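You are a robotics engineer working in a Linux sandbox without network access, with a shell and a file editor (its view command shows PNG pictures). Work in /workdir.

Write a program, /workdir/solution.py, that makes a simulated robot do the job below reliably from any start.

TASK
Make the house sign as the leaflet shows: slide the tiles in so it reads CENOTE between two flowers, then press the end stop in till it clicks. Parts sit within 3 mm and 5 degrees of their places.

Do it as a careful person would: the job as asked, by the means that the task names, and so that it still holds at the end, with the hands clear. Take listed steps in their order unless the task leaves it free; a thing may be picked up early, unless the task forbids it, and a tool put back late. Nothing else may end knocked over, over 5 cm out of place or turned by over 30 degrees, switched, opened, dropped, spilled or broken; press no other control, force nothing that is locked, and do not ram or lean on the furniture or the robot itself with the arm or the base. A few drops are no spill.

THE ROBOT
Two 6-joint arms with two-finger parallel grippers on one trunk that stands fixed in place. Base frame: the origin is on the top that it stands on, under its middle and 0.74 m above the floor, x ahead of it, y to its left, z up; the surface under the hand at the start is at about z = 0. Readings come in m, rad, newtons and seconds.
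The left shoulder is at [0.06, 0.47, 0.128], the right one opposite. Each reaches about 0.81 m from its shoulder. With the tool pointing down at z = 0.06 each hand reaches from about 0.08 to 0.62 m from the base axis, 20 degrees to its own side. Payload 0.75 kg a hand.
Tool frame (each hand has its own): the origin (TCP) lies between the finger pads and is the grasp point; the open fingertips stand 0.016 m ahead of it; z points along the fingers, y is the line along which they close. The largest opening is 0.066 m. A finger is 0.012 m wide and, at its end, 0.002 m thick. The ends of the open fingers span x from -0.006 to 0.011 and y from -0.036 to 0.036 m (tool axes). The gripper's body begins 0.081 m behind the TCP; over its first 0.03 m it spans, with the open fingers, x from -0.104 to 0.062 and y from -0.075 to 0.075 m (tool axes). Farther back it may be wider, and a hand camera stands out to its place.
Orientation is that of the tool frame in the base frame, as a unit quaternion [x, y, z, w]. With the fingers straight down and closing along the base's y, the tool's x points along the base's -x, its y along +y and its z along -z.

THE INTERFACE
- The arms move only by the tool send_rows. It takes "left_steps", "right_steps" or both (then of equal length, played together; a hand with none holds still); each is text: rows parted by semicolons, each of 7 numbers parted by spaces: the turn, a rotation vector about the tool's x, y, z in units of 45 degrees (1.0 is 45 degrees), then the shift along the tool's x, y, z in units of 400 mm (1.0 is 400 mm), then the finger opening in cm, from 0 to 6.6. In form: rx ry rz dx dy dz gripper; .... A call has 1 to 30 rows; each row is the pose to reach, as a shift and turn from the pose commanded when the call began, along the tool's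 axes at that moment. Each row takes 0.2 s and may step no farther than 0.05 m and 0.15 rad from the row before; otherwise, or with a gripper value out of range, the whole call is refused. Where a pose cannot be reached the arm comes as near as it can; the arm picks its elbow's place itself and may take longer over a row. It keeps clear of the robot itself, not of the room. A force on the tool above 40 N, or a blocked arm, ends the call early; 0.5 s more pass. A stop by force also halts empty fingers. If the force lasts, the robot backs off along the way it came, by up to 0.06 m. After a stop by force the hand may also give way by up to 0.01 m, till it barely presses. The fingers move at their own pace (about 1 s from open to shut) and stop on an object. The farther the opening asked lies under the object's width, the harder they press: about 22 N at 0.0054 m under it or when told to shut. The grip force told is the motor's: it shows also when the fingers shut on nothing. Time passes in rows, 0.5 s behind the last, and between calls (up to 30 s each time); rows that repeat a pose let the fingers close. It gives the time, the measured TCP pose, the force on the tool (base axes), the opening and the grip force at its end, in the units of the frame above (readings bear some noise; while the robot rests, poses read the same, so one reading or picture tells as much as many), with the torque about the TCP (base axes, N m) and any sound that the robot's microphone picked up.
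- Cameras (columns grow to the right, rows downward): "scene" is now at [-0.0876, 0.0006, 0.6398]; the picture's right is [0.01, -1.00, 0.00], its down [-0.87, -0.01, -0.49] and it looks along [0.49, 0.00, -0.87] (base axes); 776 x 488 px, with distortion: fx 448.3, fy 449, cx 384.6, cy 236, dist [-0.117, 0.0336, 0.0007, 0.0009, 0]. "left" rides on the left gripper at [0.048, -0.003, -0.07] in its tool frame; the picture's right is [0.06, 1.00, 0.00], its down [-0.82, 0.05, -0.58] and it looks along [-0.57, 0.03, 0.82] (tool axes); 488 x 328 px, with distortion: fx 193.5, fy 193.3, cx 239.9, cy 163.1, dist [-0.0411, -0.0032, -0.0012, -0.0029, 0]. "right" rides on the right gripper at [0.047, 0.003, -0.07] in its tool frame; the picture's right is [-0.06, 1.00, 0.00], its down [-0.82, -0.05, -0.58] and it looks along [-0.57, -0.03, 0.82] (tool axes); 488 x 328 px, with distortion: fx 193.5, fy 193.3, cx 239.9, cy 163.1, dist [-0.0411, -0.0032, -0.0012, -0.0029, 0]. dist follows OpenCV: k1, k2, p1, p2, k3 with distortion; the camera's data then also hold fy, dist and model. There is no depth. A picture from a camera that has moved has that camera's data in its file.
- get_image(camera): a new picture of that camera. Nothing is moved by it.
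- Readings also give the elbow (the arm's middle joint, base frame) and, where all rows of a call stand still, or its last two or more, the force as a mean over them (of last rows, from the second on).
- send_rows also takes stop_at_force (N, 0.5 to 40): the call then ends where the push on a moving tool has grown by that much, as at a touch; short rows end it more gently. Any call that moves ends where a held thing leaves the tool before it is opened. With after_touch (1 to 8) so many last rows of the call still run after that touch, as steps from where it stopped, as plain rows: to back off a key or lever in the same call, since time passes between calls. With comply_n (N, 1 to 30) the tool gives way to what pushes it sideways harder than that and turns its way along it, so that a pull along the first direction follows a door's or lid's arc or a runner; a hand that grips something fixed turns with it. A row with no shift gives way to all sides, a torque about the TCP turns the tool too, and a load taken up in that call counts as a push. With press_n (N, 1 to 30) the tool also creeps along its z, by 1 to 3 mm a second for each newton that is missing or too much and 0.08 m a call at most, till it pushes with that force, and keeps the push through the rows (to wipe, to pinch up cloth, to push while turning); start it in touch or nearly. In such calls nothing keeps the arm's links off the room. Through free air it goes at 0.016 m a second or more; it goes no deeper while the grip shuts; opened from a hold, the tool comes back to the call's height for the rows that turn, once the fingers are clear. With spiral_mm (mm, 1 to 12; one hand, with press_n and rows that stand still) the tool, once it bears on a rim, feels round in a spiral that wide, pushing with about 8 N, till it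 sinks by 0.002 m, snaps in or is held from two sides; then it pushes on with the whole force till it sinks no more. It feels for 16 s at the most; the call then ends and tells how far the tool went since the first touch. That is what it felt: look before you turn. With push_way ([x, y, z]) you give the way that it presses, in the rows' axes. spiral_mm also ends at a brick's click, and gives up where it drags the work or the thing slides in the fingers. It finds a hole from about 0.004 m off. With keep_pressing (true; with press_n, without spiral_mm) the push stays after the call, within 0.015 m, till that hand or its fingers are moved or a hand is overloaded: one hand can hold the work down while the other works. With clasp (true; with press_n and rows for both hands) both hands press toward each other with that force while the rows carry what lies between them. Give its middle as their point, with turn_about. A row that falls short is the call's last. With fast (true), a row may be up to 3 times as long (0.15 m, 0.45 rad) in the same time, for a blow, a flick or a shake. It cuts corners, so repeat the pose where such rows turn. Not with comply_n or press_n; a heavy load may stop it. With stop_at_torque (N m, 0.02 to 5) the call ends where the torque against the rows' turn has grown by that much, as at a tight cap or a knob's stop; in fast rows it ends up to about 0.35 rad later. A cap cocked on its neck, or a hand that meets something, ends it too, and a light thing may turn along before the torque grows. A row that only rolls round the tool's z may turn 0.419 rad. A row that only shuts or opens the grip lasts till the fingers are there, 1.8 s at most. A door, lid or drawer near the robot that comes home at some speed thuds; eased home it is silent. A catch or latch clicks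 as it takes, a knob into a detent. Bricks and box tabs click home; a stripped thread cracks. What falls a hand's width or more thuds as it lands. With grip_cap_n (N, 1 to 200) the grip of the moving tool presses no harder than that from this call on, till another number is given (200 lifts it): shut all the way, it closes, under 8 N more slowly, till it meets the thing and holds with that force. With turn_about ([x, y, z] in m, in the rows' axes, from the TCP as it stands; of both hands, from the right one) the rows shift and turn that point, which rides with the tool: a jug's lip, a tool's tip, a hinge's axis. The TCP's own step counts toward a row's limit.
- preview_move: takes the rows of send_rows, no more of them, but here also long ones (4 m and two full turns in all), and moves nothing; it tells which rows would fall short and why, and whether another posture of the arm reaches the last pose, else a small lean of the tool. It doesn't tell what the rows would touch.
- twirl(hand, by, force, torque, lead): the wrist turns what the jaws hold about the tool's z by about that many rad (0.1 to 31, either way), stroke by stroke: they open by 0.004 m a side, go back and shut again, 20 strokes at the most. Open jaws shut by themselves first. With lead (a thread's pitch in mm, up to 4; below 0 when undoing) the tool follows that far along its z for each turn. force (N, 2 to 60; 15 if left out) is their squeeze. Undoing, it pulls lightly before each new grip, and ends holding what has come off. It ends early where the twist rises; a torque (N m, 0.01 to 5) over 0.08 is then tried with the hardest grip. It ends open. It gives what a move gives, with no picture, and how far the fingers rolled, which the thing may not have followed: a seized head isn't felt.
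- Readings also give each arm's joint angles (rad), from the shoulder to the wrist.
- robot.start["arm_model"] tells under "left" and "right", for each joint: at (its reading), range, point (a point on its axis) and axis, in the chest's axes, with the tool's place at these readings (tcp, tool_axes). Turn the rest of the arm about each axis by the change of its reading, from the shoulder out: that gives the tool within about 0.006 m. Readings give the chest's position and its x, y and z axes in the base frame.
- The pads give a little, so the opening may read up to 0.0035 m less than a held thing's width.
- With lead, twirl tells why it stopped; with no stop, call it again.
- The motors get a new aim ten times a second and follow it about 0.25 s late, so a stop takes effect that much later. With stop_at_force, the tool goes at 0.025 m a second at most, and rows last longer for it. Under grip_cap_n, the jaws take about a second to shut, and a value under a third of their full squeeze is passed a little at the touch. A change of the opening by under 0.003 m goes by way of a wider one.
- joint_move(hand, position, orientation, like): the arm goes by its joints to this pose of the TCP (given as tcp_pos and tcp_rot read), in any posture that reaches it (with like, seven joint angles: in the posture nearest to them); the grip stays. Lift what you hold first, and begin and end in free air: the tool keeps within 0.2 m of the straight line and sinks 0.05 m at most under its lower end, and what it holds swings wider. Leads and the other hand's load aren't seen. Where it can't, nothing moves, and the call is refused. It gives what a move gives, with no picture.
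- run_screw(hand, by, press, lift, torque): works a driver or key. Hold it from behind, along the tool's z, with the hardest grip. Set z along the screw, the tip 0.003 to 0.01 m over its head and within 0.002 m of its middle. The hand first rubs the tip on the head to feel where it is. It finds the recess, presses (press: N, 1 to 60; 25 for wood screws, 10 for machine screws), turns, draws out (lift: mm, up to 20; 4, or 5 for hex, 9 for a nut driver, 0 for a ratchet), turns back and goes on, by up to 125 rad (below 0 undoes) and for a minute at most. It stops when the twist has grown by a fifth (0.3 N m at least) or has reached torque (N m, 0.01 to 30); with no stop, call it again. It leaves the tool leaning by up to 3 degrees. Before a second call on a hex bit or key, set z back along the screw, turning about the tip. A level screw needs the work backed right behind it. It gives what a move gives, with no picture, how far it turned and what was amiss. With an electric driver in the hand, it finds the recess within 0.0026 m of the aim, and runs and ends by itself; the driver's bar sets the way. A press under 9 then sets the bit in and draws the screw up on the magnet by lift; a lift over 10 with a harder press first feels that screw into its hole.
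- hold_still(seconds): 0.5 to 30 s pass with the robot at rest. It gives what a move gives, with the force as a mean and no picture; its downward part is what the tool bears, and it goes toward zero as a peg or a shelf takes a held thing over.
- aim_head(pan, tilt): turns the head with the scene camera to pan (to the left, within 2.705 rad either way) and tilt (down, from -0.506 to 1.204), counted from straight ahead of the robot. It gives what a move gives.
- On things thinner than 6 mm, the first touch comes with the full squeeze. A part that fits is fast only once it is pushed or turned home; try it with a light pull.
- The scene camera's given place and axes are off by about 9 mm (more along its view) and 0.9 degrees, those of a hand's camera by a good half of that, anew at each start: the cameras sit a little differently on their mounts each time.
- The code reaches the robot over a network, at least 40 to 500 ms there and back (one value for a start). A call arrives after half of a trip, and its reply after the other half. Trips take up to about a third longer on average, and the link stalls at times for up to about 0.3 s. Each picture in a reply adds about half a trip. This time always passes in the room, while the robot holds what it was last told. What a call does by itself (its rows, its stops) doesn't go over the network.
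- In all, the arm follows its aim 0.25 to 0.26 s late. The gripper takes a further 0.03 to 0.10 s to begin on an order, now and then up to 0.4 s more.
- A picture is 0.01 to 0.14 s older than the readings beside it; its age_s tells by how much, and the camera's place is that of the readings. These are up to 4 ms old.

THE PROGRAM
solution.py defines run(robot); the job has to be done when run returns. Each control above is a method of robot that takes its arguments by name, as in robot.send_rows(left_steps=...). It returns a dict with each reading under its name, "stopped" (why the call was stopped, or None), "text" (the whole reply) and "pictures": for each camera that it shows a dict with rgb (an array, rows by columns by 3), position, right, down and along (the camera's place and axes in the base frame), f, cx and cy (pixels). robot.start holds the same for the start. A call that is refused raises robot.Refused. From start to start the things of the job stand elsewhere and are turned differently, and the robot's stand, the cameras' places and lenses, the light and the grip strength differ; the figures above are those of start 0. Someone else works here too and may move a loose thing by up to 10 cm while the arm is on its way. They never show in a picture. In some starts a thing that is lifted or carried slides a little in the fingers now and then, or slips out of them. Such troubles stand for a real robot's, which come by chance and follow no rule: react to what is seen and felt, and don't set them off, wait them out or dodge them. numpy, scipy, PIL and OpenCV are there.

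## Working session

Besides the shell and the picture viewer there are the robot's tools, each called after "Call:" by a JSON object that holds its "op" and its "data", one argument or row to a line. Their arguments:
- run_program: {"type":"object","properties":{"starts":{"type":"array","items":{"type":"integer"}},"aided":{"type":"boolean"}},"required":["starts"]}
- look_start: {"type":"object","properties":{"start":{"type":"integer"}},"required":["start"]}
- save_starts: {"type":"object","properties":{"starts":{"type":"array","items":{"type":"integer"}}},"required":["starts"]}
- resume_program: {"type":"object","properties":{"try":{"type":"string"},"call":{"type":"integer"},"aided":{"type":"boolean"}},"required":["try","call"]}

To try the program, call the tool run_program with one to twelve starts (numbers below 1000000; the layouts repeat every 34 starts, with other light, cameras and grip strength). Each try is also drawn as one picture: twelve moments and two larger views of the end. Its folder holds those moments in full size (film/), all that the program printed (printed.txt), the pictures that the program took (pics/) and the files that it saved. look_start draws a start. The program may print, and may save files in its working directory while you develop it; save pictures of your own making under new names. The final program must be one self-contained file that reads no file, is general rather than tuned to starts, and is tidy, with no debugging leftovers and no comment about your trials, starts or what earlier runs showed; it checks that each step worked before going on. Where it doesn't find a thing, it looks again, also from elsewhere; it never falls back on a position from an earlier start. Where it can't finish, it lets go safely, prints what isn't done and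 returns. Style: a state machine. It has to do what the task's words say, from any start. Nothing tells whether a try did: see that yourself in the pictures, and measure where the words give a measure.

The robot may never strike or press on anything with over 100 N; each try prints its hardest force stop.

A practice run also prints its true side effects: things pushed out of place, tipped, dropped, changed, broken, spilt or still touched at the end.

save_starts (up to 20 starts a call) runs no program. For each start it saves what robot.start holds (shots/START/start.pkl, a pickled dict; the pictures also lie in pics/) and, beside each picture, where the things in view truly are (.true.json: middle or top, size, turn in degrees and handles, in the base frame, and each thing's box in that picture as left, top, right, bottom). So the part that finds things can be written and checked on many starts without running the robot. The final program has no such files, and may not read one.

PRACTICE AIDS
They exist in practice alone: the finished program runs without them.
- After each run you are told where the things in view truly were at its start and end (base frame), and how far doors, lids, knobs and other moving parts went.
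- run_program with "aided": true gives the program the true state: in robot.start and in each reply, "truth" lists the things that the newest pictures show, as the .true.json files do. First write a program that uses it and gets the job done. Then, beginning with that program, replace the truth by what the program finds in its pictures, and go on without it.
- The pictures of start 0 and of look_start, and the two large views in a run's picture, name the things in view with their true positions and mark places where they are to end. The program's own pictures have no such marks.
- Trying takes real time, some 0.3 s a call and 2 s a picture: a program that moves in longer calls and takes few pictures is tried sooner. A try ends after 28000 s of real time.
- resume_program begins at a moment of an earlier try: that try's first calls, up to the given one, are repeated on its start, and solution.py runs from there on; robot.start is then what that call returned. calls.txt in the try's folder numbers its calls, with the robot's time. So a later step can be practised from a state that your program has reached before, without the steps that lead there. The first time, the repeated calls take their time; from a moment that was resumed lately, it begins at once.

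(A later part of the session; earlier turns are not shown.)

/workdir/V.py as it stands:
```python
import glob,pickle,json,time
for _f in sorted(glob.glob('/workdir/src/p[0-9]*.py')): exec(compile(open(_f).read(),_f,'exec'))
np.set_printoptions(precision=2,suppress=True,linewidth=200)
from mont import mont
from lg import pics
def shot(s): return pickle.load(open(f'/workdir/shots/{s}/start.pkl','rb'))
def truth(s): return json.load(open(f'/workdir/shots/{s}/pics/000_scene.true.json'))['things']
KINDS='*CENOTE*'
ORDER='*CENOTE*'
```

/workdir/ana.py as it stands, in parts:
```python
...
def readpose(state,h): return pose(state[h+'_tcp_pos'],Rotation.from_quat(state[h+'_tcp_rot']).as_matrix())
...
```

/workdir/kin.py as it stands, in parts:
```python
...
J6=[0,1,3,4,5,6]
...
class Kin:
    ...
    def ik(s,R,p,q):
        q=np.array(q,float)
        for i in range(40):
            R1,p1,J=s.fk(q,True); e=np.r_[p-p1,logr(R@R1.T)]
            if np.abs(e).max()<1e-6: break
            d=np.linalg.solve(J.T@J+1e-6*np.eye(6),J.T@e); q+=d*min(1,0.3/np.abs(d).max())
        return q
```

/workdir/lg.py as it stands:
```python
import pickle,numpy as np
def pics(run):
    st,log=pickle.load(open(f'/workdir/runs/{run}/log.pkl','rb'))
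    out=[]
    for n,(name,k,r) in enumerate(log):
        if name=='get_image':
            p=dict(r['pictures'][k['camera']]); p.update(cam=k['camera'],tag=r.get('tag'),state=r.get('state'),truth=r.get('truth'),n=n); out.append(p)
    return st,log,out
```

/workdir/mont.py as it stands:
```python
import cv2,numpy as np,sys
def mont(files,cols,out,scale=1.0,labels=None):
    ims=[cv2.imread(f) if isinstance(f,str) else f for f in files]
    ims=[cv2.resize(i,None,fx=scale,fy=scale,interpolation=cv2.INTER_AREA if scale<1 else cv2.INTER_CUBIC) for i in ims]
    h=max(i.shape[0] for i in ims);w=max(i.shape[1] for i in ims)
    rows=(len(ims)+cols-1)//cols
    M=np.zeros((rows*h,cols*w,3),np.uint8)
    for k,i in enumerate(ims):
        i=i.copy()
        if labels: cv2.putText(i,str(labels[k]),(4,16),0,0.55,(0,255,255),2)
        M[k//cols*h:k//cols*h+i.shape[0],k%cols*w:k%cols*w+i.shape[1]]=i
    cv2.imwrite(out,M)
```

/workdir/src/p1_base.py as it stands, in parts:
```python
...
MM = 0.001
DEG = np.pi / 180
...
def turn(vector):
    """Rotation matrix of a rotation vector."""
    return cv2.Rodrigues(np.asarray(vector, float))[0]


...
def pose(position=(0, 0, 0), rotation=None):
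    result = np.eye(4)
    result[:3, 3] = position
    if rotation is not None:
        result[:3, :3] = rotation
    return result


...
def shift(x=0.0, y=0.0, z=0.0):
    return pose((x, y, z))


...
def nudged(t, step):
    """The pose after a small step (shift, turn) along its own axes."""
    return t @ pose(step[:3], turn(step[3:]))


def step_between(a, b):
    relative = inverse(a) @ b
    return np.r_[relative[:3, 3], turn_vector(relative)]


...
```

View /workdir/v/a.png

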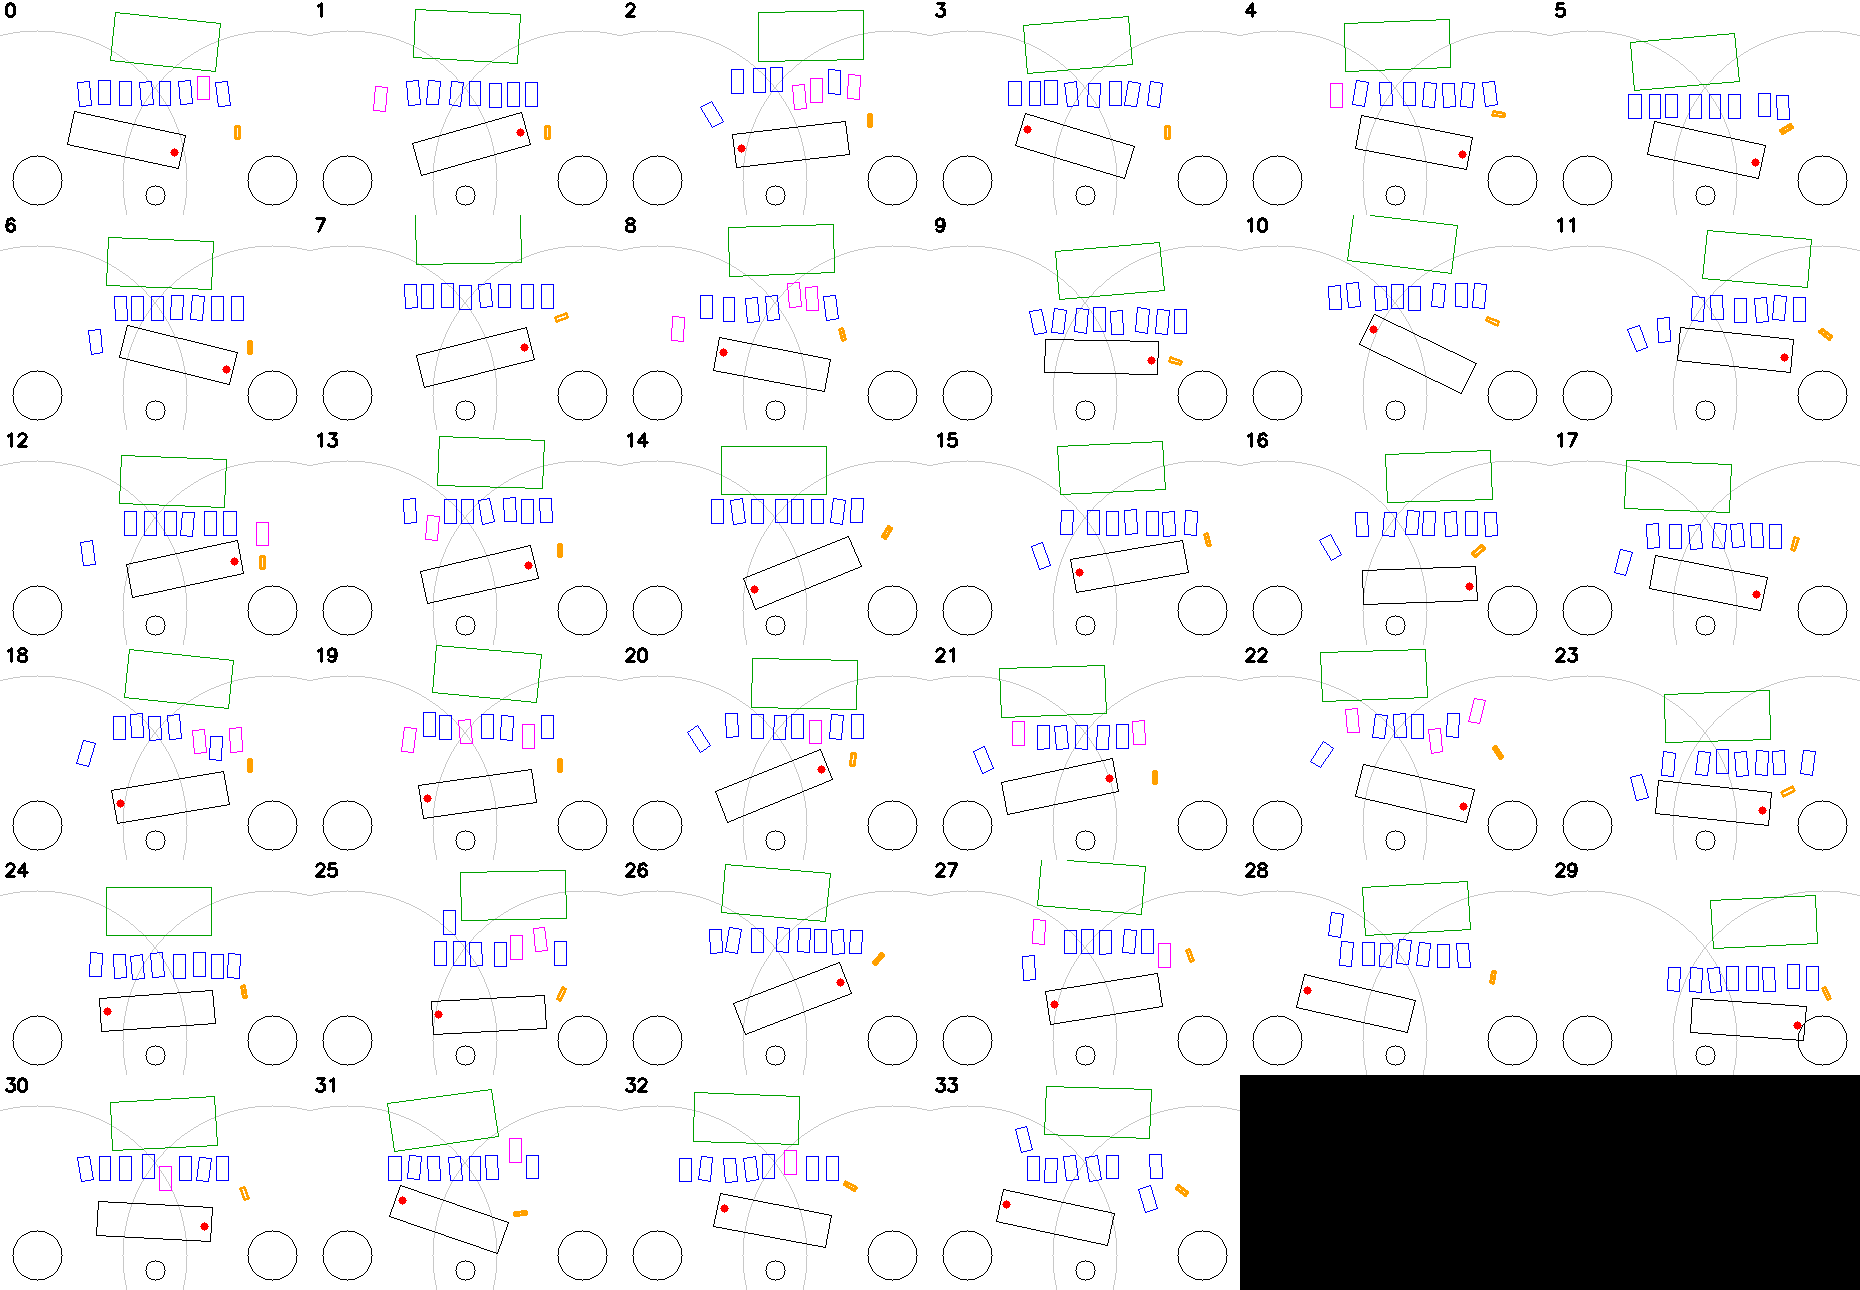

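```bash
cd /workdir; export OMP_NUM_THREADS=1; cat > a4.py <<'E'
from ana import *
for run in ('006_start5','006_start0','006_start10'):
    st,log,P=pics(run); K={h:Kin(st,h) for h in ('left','right')}; prev={}
    print(run)
    for name,k,r in log:
        if name=='get_image': continue
        if 'cmd' in r:
            h,R,p=r['cmd']; T=readpose(r,h); q=K[h].ik(T[:3,:3],T[:3,3],np.array(r[h+'_joint angles'])[J6]); qc=K[h].ik(R,p,q)
            S=np.array([.06,.47*(1 if h=='left' else -1)]); w=T[:3,3]-.2*T[:3,2]
            if h in prev: print(h[0],'re %.2f rw %.2f rt %.2f'%(np.linalg.norm(np.array(r[h+'_elbow'][:2])-S),np.linalg.norm(w[:2]-S),np.linalg.norm(T[:2,3]-S)),'mv',((q-prev[h])*1e3).round(0),'dq',((qc-q)*1e3).round(1))
            prev[h]=q
print(log[5][2]['text'][:1500])
E
python a4.py | cut -c1-200
```

```text
006_start5
r re 0.10 rw 0.36 rt 0.35 mv [ 127. -152.  203. -121. -354. -172.] dq [  5.2 -37.4  10.   -3.3 -11.7  -3.4]
r re 0.08 rw 0.34 rt 0.33 mv [   26.   -51.    53.    -5.   -13. -1279.] dq [  0.9 -29.2   0.9   0.6  -0.8  -7.4]
r re 0.17 rw 0.45 rt 0.39 mv [  -1.  320. -466.  165.  434. 1595.] dq [ -5.3  -1.2 -17.4   7.7   8.7   3.4]
r re 0.13 rw 0.39 rt 0.38 mv [ 120. -159.  280. -159. -397.   61.] dq [  4.2 -36.1   6.   -3.9 -10.9   7.2]
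r re 0.13 rw 0.39 rt 0.39 mv [ -7.  -4. -32.  -4.  16. 530.] dq [ -2.6  -9.1 -12.4  -0.    0.2  10.1]
r re 0.24 rw 0.53 rt 0.48 mv [  78.  456. -771.  221.  572. -349.] dq [ 1.8 -4.7 -6.7  6.7 -0.9 -7.2]
r re 0.20 rw 0.48 rt 0.47 mv [ 132. -193.  351. -212. -390.  552.] dq [  5.1 -42.1   4.3  -8.9  -8.2  12.4]
r re 0.19 rw 0.47 rt 0.46 mv [ -8. -29.  81.  -6. -55.  -2.] dq [ -3.9 -41.3   5.9  -3.3  -7.7  -8.8]
r re 0.29 rw 0.59 rt 0.54 mv [  -22.   599. -1141.   267.   755.  -364.] dq [  -1.1   47.7 -140.5   15.6   64.2   16.5]
r re 0.24 rw 0.53 rt 0.52 mv [ 135. -367.  712. -265. -550.  539.] dq [  2.6 -47.8  -1.1  -5.7  -2.7   8.4]
r re 0.24 rw 0.54 rt 0.53 mv [   30.     6.   -32.    -7.    -1. -2726.] dq [  4.9 -11.4  -8.3  -0.4  -4.6  -7.3]
r re 0.06 rw 0.31 rt 0.31 mv [ 244. -688. 1130.   -0. -436. 2716.] dq [  3.1 -29.    1.    1.5  -2.7   1.2]
r re 0.08 rw 0.32 rt 0.31 mv [-198.   43.  -26.  354.  107. -380.] dq [ -8.1  -2.  -13.5  11.9   9.5  -8.1]
r re 0.08 rw 0.35 rt 0.35 mv [ 208.    2. -160. -342.   18.  386.] dq [  8.   -3.5 -15.1  -9.9   4.1  11.1]
r re 0.06 rw 0.30 rt 0.30 mv [   0.  -78.  221.   -9. -131.  517.] dq [ -2.7 -26.6   3.1  -0.8  -2.5   6.9]
r re 0.07 rw 0.32 rt 0.32 mv [    7.    36.   -58.    -3.     9. -1019.] dq [ -1.3  -3.2 -11.7   2.3   2.5 -13.4]
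r re 0.10 rw 0.36 rt 0.35 mv [  57.  111. -146.    1.   36. -991.] dq [  3.5  -2.6 -12.7   0.8   2.5  -7.1]
r re 0.18 rw 0.45 rt 0.38 mv [  11.  300. -409.  -12.  451.    4.] dq [  5.4   4.1 -25.4  -3.4  15.    5.1]
r re 0.13 rw 0.42 rt 0.41 mv [   1. -179.   89.    8. -223.   -1.] dq [ -1.5 -38.7   6.3   3.9  -9.9  -3. ]
r re 0.05 rw 0.31 rt 0.31 mv [ -15. -293.  437.    5. -160. 1334.] dq [ -3.1 -27.7   5.   -0.6  -4.5   7.1]
r re 0.01 rw 0.25 rt 0.25 mv [-668. -141.  247.    1. -110. -663.] dq [-15.6 -27.1   2.4  -2.4   1.5 -10.4]
r re 0.01 rw 0.25 rt 0.25 mv [ -13.   -4.    1.   -5.    0. -778.] dq [ -2.5 -23.1   0.8   1.5   1.5 -17.3]
r re 0.00 rw 0.25 rt 0.25 mv [   2.   -4.    2.   -1.    1. -789.] dq [ -3.8 -19.5  -0.9   1.5   0.3 -13.2]
r re 0.00 rw 0.25 rt 0.25 mv [  -1.    0.   -1.    1.    5. 2339.] dq [ -3.7 -20.1   0.4   2.   -5.3   2.9]
r re 0.00 rw 0.25 rt 0.25 mv [ -2.  -1.   1.   2.  -2. 783.] dq [ -1.5 -19.3  -0.8   0.3  -4.2   5.4]
r re 0.09 rw 0.19 rt 0.19 mv [ -608.  -296.    85.    -0.   212. -2169.] dq [ -6.2 -19.  -10.4  -0.2   5.4  -8.1]
r re 0.15 rw 0.14 rt 0.24 mv [ -11. -239. -211.    4.  -58.  -14.] dq [  4.8 -14.  -14.5  -4.5 -10.4   5.5]
r re 0.15 rw 0.14 rt 0.24 mv [-1. -4.  1.  0. -5. -1.] dq [  5.5  -9.6 -15.9  -4.9  -5.2   6.3]
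r re 0.16 rw 0.14 rt 0.24 mv [ 1. -0. -2. -0. -2.  1.] dq [  4.8  -9.5 -14.   -4.6  -2.9   5.6]
r re 0.16 rw 0.14 rt 0.24 mv [ 1. -1. -0. -0. -1.  1.] dq [  4.1  -8.7 -13.7  -4.3  -2.1   4.8]
r re 0.16 rw 0.14 rt 0.24 mv [ 0.  0. -2. -0.  1.  0.] dq [  4.1  -9.2 -12.1  -4.3  -3.1   4.8]
r re 0.16 rw 0.14 rt 0.24 mv [-0. -1.  0.  0. -1. -0.] dq [  4.1  -8.  -12.3  -4.3  -2.2   4.8]
r re 0.16 rw 0.14 rt 0.24 mv [-1. -1.  0.  0. -1. -1.] dq [  4.8  -7.2 -12.3  -4.6  -1.1   5.6]
l re 0.10 rw 0.37 rt 0.36 mv [  80. -199.  198. -136. -279.   52.] dq [  2.6 -39.9   5.4  -8.7  -9.1   6.9]
l re 0.10 rw 0.36 rt 0.35 mv [   93.    -6.    72.    -9.   -79. -1564.] dq [  2.5 -24.2  -2.   -0.9  -4.8  -7.2]
l re 0.19 rw 0.48 rt 0.43 mv [ -17.  367. -597.  192.  499. 1670.] dq [ -1.4  -2.4 -14.    4.4   7.3   6.4]
l re 0.16 rw 0.43 rt 0.42 mv [ 116. -162.  319. -184. -411.   44.] dq [  5.2 -42.2   5.9  -8.4  -8.7   9.1]
l re 0.14 rw 0.41 rt 0.40 mv [   23.   -67.    80.   -11.   -18. -1738.] dq [ -0.4 -39.4   0.4   1.7  -1.3  -9.8]
l re 0.22 rw 0.51 rt 0.46 mv [ -44.  340. -598.  222.  499. 1802.] dq [ -1.5  -5.  -12.5   4.    5.2   6.9]
l re 0.18 rw 0.46 rt 0.45 mv [ 113. -183.  308. -218. -358. -378.] dq [  3.9 -43.9   1.8  -2.1  -6.3  -3.3]
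l re 0.18 rw 0.45 rt 0.45 mv [   58.    -5.    76.    -5.   -83. -1368.] dq [  2.4 -32.2  -2.9   1.5  -0.9  -4.2]
l re 0.27 rw 0.57 rt 0.53 mv [ -41.  503. -961.  263.  668. 1939.] dq [ -4.6  -5.8 -12.2   7.4   2.7   3.5]
l re 0.24 rw 0.53 rt 0.52 mv [ 120. -222.  514. -251. -481.  299.] dq [  5.5 -55.1   8.8  -9.4 -11.4   6.5]
l re 0.24 rw 0.53 rt 0.52 mv [   34.    -8.   -54.   -11.    60. -2250.] dq [  2.9 -43.3 -14.5   0.4   1.8  -7.7]
l re 0.09 rw 0.19 rt 0.19 mv [ -974. -1186.  1370.     1.  -228.  1080.] dq [-13.6 -13.   -4.4  -0.1   5.4  -5.5]
l re 0.16 rw 0.15 rt 0.24 mv [ -13. -231. -201.   -2.  -62.   -0.] dq [ -0.6 -16.  -18.    1.3  -6.9  -5. ]
l re 0.16 rw 0.15 rt 0.24 mv [ 1. -0. -2. -0. -4.  1.] dq [ -1.3 -15.8 -16.1   1.7  -2.8  -5.7]
l re 0.16 rw 0.14 rt 0.24 mv [-1. -1. -2.  0.  1. -1.] dq [ -0.6 -15.1 -13.6   1.4  -3.9  -5. ]
l re 0.16 rw 0.14 rt 0.24 mv [ 0. -2.  1. -0. -2.  0.] dq [ -0.7 -12.7 -14.4   1.4  -1.7  -5. ]
l re 0.16 rw 0.14 rt 0.24 mv [ 0.  0. -3. -0.  2.  0.] dq [ -0.7 -13.  -11.4   1.4  -3.9  -5. ]
l re 0.15 rw 0.14 rt 0.24 mv [ 0. -1. -1. -0. -0.  0.] dq [ -0.7 -12.2 -10.7   1.4  -3.5  -5. ]
l re 0.15 rw 0.14 rt 0.24 mv [-1.  1. -1.  0.  1. -1.] dq [  0.  -13.   -9.3   1.   -4.   -4.3]
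006_start0
r re 0.15 rw 0.42 rt 0.41 mv [ 118. -164.  355. -117. -474. -147.] dq [  6.2 -43.6   6.7  -7.2 -12.2  -0.6]
r re 0.13 rw 0.40 rt 0.39 mv [   24.   -90.    44.    -9.    35. -1560.] dq [  2.4 -36.4  -2.9   0.9   0.7  -2.5]
r re 0.24 rw 0.54 rt 0.48 mv [  -6.  474. -746.  170.  544. 1845.] dq [-7.8 -1.1 -9.   7.2  2.5  7.6]
r re 0.19 rw 0.47 rt 0.46 mv [ 118. -232.  417. -160. -440.  -18.] dq [  3.7 -52.3  13.1  -7.6 -15.8   1.5]
r re 0.19 rw 0.47 rt 0.46 mv [-40. -19.   8.  -4.   9. 788.] dq [ -0.9 -46.5  -9.2  -3.5   1.7   9.5]
r re 0.26 rw 0.56 rt 0.51 mv [  34.  376. -604.  202.  463. -624.] dq [  2.2  -3.7 -15.8   6.1   8.7  -6.7]
r re 0.23 rw 0.52 rt 0.51 mv [ 128. -211.  323. -204. -345. -302.] dq [  3.8 -53.2   8.4  -2.3 -10.8  -0.5]
r re 0.21 rw 0.50 rt 0.49 mv [   29.   -52.   139.    -7.   -93. -1455.] dq [  0.3 -47.1  -2.2   3.3  -0.8  -6.5]
r re 0.30 rw 0.59 rt 0.54 mv [   -8.   542. -1051.   133.   713.  1306.] dq [-29.6  -4.2   0.  121.8  -6.6 625.5]
006_start10
r re 0.16 rw 0.44 rt 0.43 mv [  58. -258.  371.  -86. -412. -237.] dq [  1.3 -46.8  11.1  -0.5 -13.   -7.5]
r re 0.16 rw 0.43 rt 0.42 mv [ -22.  -10.   77.   -2.  -79. 1225.] dq [ -3.3 -33.6   1.9   1.9  -6.5   6.9]
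r re 0.25 rw 0.55 rt 0.48 mv [  89.  399. -754.  135.  654. -840.] dq [  4.7   0.6 -25.6   2.9  10.   -2.9]
r re 0.18 rw 0.47 rt 0.46 mv [  64. -296.  539. -132. -530. -463.] dq [  4.6 -47.2   9.4  -1.9 -10.9  -1.7]
r re 0.18 rw 0.46 rt 0.46 mv [  -5.   -8.   17.   -2.  -20. 1329.] dq [ -2.3 -35.8  -2.1   1.3  -0.6   6.9]
r re 0.29 rw 0.59 rt 0.53 mv [   89.   596. -1071.   190.   744.  -676.] dq [  0.7  -2.  -15.5   7.    5.5  -3.4]
r re 0.22 rw 0.51 rt 0.50 mv [  65. -425.  857. -178. -685.  315.] dq [  4.5 -50.8  11.3 -10.4 -14.5   9.2]
r re 0.21 rw 0.50 rt 0.49 mv [ 24. -23.  19.  -8.  -8. 464.] dq [  3.6 -44.9  -1.7  -2.1   5.1   4.6]
r re 0.30 rw 0.59 rt 0.55 mv [   37.   514. -1047.   199.   693.  -482.] dq [  14.1    5.7    0.    26.8   56.9 -143.3]
taken
```

```bash
cd /workdir; export OMP_NUM_THREADS=1; cat > src/p5_arm.py <<'E'


# ---------------------------------------------------------------- one arm

class Trouble(Exception):
    """A step did not work out."""


def about(axis, angle):
    return turn(np.eye(3)[axis] * angle)


def read_pose(reply, side):
    return pose(reply[side + "_tcp_pos"], Rotation.from_quat(reply[side + "_tcp_rot"]).as_matrix())


class Linkage:
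    """The arm's geometry: waist, shoulder, elbow, forearm roll, wrist pitch and wrist roll."""

    def __init__(self, start, side):
        model = start["arm_model"][side]
        shoulder, elbow, wrist = np.array(model["point"])[[1, 3, 5]]
        self.shoulder = shoulder + start["chest position"]
        self.upper, self.fore = np.linalg.norm(elbow - shoulder), np.linalg.norm(wrist - elbow)
        self.hand = np.linalg.norm(model["tcp"] - wrist)
        real = [0, 1, 3, 4, 5, 6]
        zero = self.angles(read_pose(start, side)) - np.array(model["at"])[real]
        self.low, self.high = np.array(model["range"])[real].T + zero
        self.low[2:5] = 0.2, -1.9, 0.25

    def tool(self, q):
        upper, fore = about(2, q[0]) @ about(1, q[1]), about(2, q[0]) @ about(1, q[1] + q[2])
        hand = fore @ about(2, q[3]) @ about(1, q[4]) @ about(2, q[5])
        return pose(self.shoulder + self.upper * upper[:, 2] + self.fore * fore[:, 2] + self.hand * hand[:, 2], hand)

    def angles(self, tool):
        x, y, z = wrist = tool[:3, 3] - self.hand * tool[:3, 2] - self.shoulder
        bend = np.arccos(np.clip((wrist @ wrist - self.upper ** 2 - self.fore ** 2) / (2 * self.upper * self.fore), -1, 1))
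        lean = np.arctan2(np.hypot(x, y), z) - np.arctan2(self.fore * np.sin(bend), self.upper + self.fore * np.cos(bend))
        waist = np.arctan2(y, x)
        rest = (about(2, waist) @ about(1, lean + bend)).T @ tool[:3, :3]
        return np.array([waist, lean, bend, np.arctan2(rest[1, 2], rest[0, 2]), np.arccos(np.clip(rest[2, 2], -1, 1)),
                         np.arctan2(rest[2, 1], -rest[2, 0])])

    def leeway(self, q):
        return min((q - self.low).min(), (self.high - q).min())

    def levers(self, q):
        """How far the tool sinks for a turn of each joint."""
        wrist = -self.tool(q)[2, 3] + self.tool(q + (0, 0, 0, 0, -0.01, 0))[2, 3]
        roll = -self.tool(q)[2, 3] + self.tool(q + (0, 0, 0, -0.01, 0, 0))[2, 3]
        fore = self.fore * np.sin(q[1] + q[2])
        return self.upper * np.sin(q[1]), fore, 100 * roll, 100 * wrist


class Drive:
    """Moves the tool along true paths, leading each joint by what its friction takes."""

    def __init__(self, robot, side):
        self.robot, self.side = robot, side
        self.links = Linkage(robot.start, side)
        self.offsets = np.zeros(6)
        self.learned = np.zeros((2, 6))
        self.aim = None
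        self.asked_opening = 66 * MM
        self.take(robot.start)

    def take(self, reply):
        self.reply = reply
        self.read = read_pose(reply, self.side)
        self.q = self.links.angles(self.read)
        self.opening = reply[self.side + "_finger_gap"]

    @property
    def tool(self):
        return self.links.tool(self.q + self.offsets)

    def joints_for(self, tool):
        return self.links.angles(tool) - self.offsets

    def band(self, q):
        """The leads of command over reading between which each joint stays still."""
        upper, fore, roll, wrist = self.links.levers(q)
        sag = -np.array([0, 46 * (upper + fore) + 25 * wrist, 23 * fore + 14 * wrist, 40 * roll, 40 * wrist, 0])
        play = np.abs(sag) * 0.95 + (3, 1, 1, 2, 3, 4)
        return np.array([sag - play, sag + play]) / 1000 + self.learned

    def jump(self, tool):
        """Goes to a pose by the joints, which also makes the commanded pose known."""
        q = self.joints_for(tool)
        self.aim = self.links.tool(q + self.band(q).mean(0))
        self.take(self.robot.joint_move(hand=self.side, position=self.aim[:3, 3].tolist(),
                                        orientation=Rotation.from_matrix(self.aim[:3, :3]).as_quat().tolist()))

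    def send(self, aims, **options):
        """Plays commanded poses as rows, with more rows where a step is too long."""
        rows, last = [], self.aim
        for aim in aims:
            step = step_between(last, aim)
            count = int(max(np.linalg.norm(step[:3]) / 0.049, np.linalg.norm(step[3:]) / 0.147)) + 1
            rows += [nudged(last, step * k / count) for k in range(1, count)] + [aim]
            last = aim
        while rows:
            steps = [step_between(self.aim, row) for row in rows[:30]]
            steps = steps[:next((k for k, step in enumerate(steps) if np.linalg.norm(step[3:]) > 2.95), None)]
            text = ";".join(" ".join(f"{v:.6f}" for v in (*step[3:] / (45 * DEG), *step[:3] / 0.4, 100 * self.asked_opening))
                            for step in steps)
            self.take(self.robot.send_rows(**{self.side + "_steps": text}, **options))
            self.aim, rows = rows[len(steps) - 1], rows[len(steps):]

    def follow(self, path, settle=1, learn=True):
        """Runs through joint angles, one set a row, and ends with no pull on any joint."""
        path = np.array([self.q, *path])
        ways, anchor = [np.zeros(6)], path[0].copy()
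        for q in path[1:]:
            moved = np.abs(q - anchor) > 0.0008
            ways.append(np.where(moved, np.sign(q - anchor), ways[-1]))
            anchor[moved] = q[moved]
        leads = []
        for q, way in zip(path, ways[1:] + ways[-1:]):
            low, high = self.band(q)
            leads.append((low + high + way * (high - low)) / 2)
        commands = [*(path + leads)] + [path[-1] + leads[-1]] * settle + [path[-1] + (low + high) / 2]
        self.send([self.links.tool(q) for q in commands])
        self.log.append((path, ways[-1], leads[-1], self.q, settle))
        if learn:
            miss = np.clip(path[-1] - self.q, -0.006, 0.006)
            self.learned += 0.4 * miss * (ways[-1] == [[-1], [1]])

    def line(self, goal, speed=1.0):
        """Joint angles along a straight way to a pose, slow at both ends."""
        start = self.tool
        step = step_between(start, goal)
        size = max(np.linalg.norm(step[:3]) / 0.04, np.linalg.norm(step[3:]) / 0.12) / speed
        count = int(np.ceil(size + min(3, 4 * np.sqrt(size))))
        pace = np.minimum(1, np.minimum(0.4 * (np.arange(count) + 1), 0.08 * 2.5 ** np.arange(count)[::-1]))
        return [self.joints_for(nudged(start, step * f)) for f in np.cumsum(pace) / pace.sum()]
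E
cat > dev_log.py <<'E'


import pickle, time, traceback
np.set_printoptions(precision=2, suppress=True, linewidth=200)
class Logged:
    def __init__(s, robot):
        s._r = robot; s.start = robot.start; s.Refused = robot.Refused; s.log = []; s.last = {}
    def __getattr__(s, name):
        f = getattr(s._r, name)
        def call(**k):
            r = f(**k)
            if name == 'get_image': r['state'] = s.last
            else: s.last = {**s.last, **{a: b for a, b in r.items() if a not in ('pictures', 'text', 'truth')}}
            s.log.append((name, k, r)); return r
        return call
    def save(s, extra=None):
        pickle.dump((s.start, s.log), open('log.pkl', 'wb'))
        pickle.dump(extra, open('extra.pkl', 'wb'))
DOWN_ = np.diag([-1., 1, -1])
def ori(yaw=0, pitch=0): return turn((0, 0, yaw * DEG)) @ turn((0, -pitch * DEG, 0)) @ DOWN_
E
cat > e4.py <<'E'

def run(robot):
    robot = Logged(robot); arms = {h: Drive(robot, h) for h in ('left', 'right')}
    rng = np.random.default_rng(int(abs(robot.start['right_tcp_pos'][1]) * 1e4))
    try:
        for h, a in arms.items():
            a.log = []; a.jump(pose((0.25, a.links.shoulder[1], 0.25), ori()))
            print(h, a.links.low, a.links.high, a.links.upper, a.links.fore, a.links.hand, (a.read[:3,3] - a.aim[:3,3]) / MM)
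        for h, a in arms.items():
            for n in range(7):
                while True:
                    g = pose((0.06 + rng.uniform(.17, .58), a.links.shoulder[1] + rng.uniform(-.04, .04), .11), ori(rng.uniform(-60, 60), rng.choice([0, 0, 0, 20, -20])))
                    if a.links.leeway(a.joints_for(g)) > .05 and g[0, 3] > .28 - .06 * (abs(g[2, 2]) > .99): break
                goals = [g, g]
                for d in (rng.normal(0, 4, 3), (0, 0, -40), (0, 0, 0), rng.normal(0, 1.5, 3), (0, 0, -8), (-30, 20, 0), (0, 0, 48)):
                    goals.append(shift(*np.array(d) * MM) @ goals[-1])
                for k, g in enumerate(goals):
                    t0 = a.reply['time_s']
                    a.follow(a.line(g), settle=1 + n % 2)
                    print(h[0], n, k, 't %.1f' % (a.reply['time_s'] - t0), 'err', (a.tool[:3, 3] - g[:3, 3]) / MM, 'dq', (a.log[-1][0][-1] - a.q) * 1e3, a.log[-1][1], a.reply['stopped'])
            print(a.learned * 1e3)
    finally:
        robot.save({h: a.log for h, a in arms.items()})
E
cat src/p1_base.py src/p5_arm.py dev_log.py e4.py > solution.py; python - <<'E'
from V import *
st=shot(0)
for h in ('left','right'):
    L=Linkage(st,h); T=read_pose(st,h); q=L.angles(T); print(q, st[h+'_joint angles'], np.abs(L.tool(q)-T).max(), L.low, L.high, L.levers(q))
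E
```

```text
[-0.64  0.03  1.27  0.    1.85 -0.64] [0.637, -0.164, 0.0, 1.463, -0.002, 1.854, 0.635] 5.551115123125783e-16 [-4.33 -1.62  0.2  -1.9   0.25 -4.32] [1.78 1.42 2.91 3.06 2.2  1.78] (np.float64(0.009882612605141176), np.float64(0.2890200845419623), np.float64(0.0006824036496488883), np.float64(-0.0006771836373320461))
[1.11 0.88 0.38 0.   1.89 1.11] [1.114, 0.691, 0.0, 0.567, 0.0, 1.897, 1.112] 4.440892098500626e-16 [-3.06 -1.62  0.2  -1.9   0.25 -3.05] [3.05 1.41 2.92 3.05 2.2  3.05] (np.float64(0.23646733026597375), np.float64(0.2857903951243388), np.float64(0.0008899396520822833), np.float64(-0.0016808179087751673))
```

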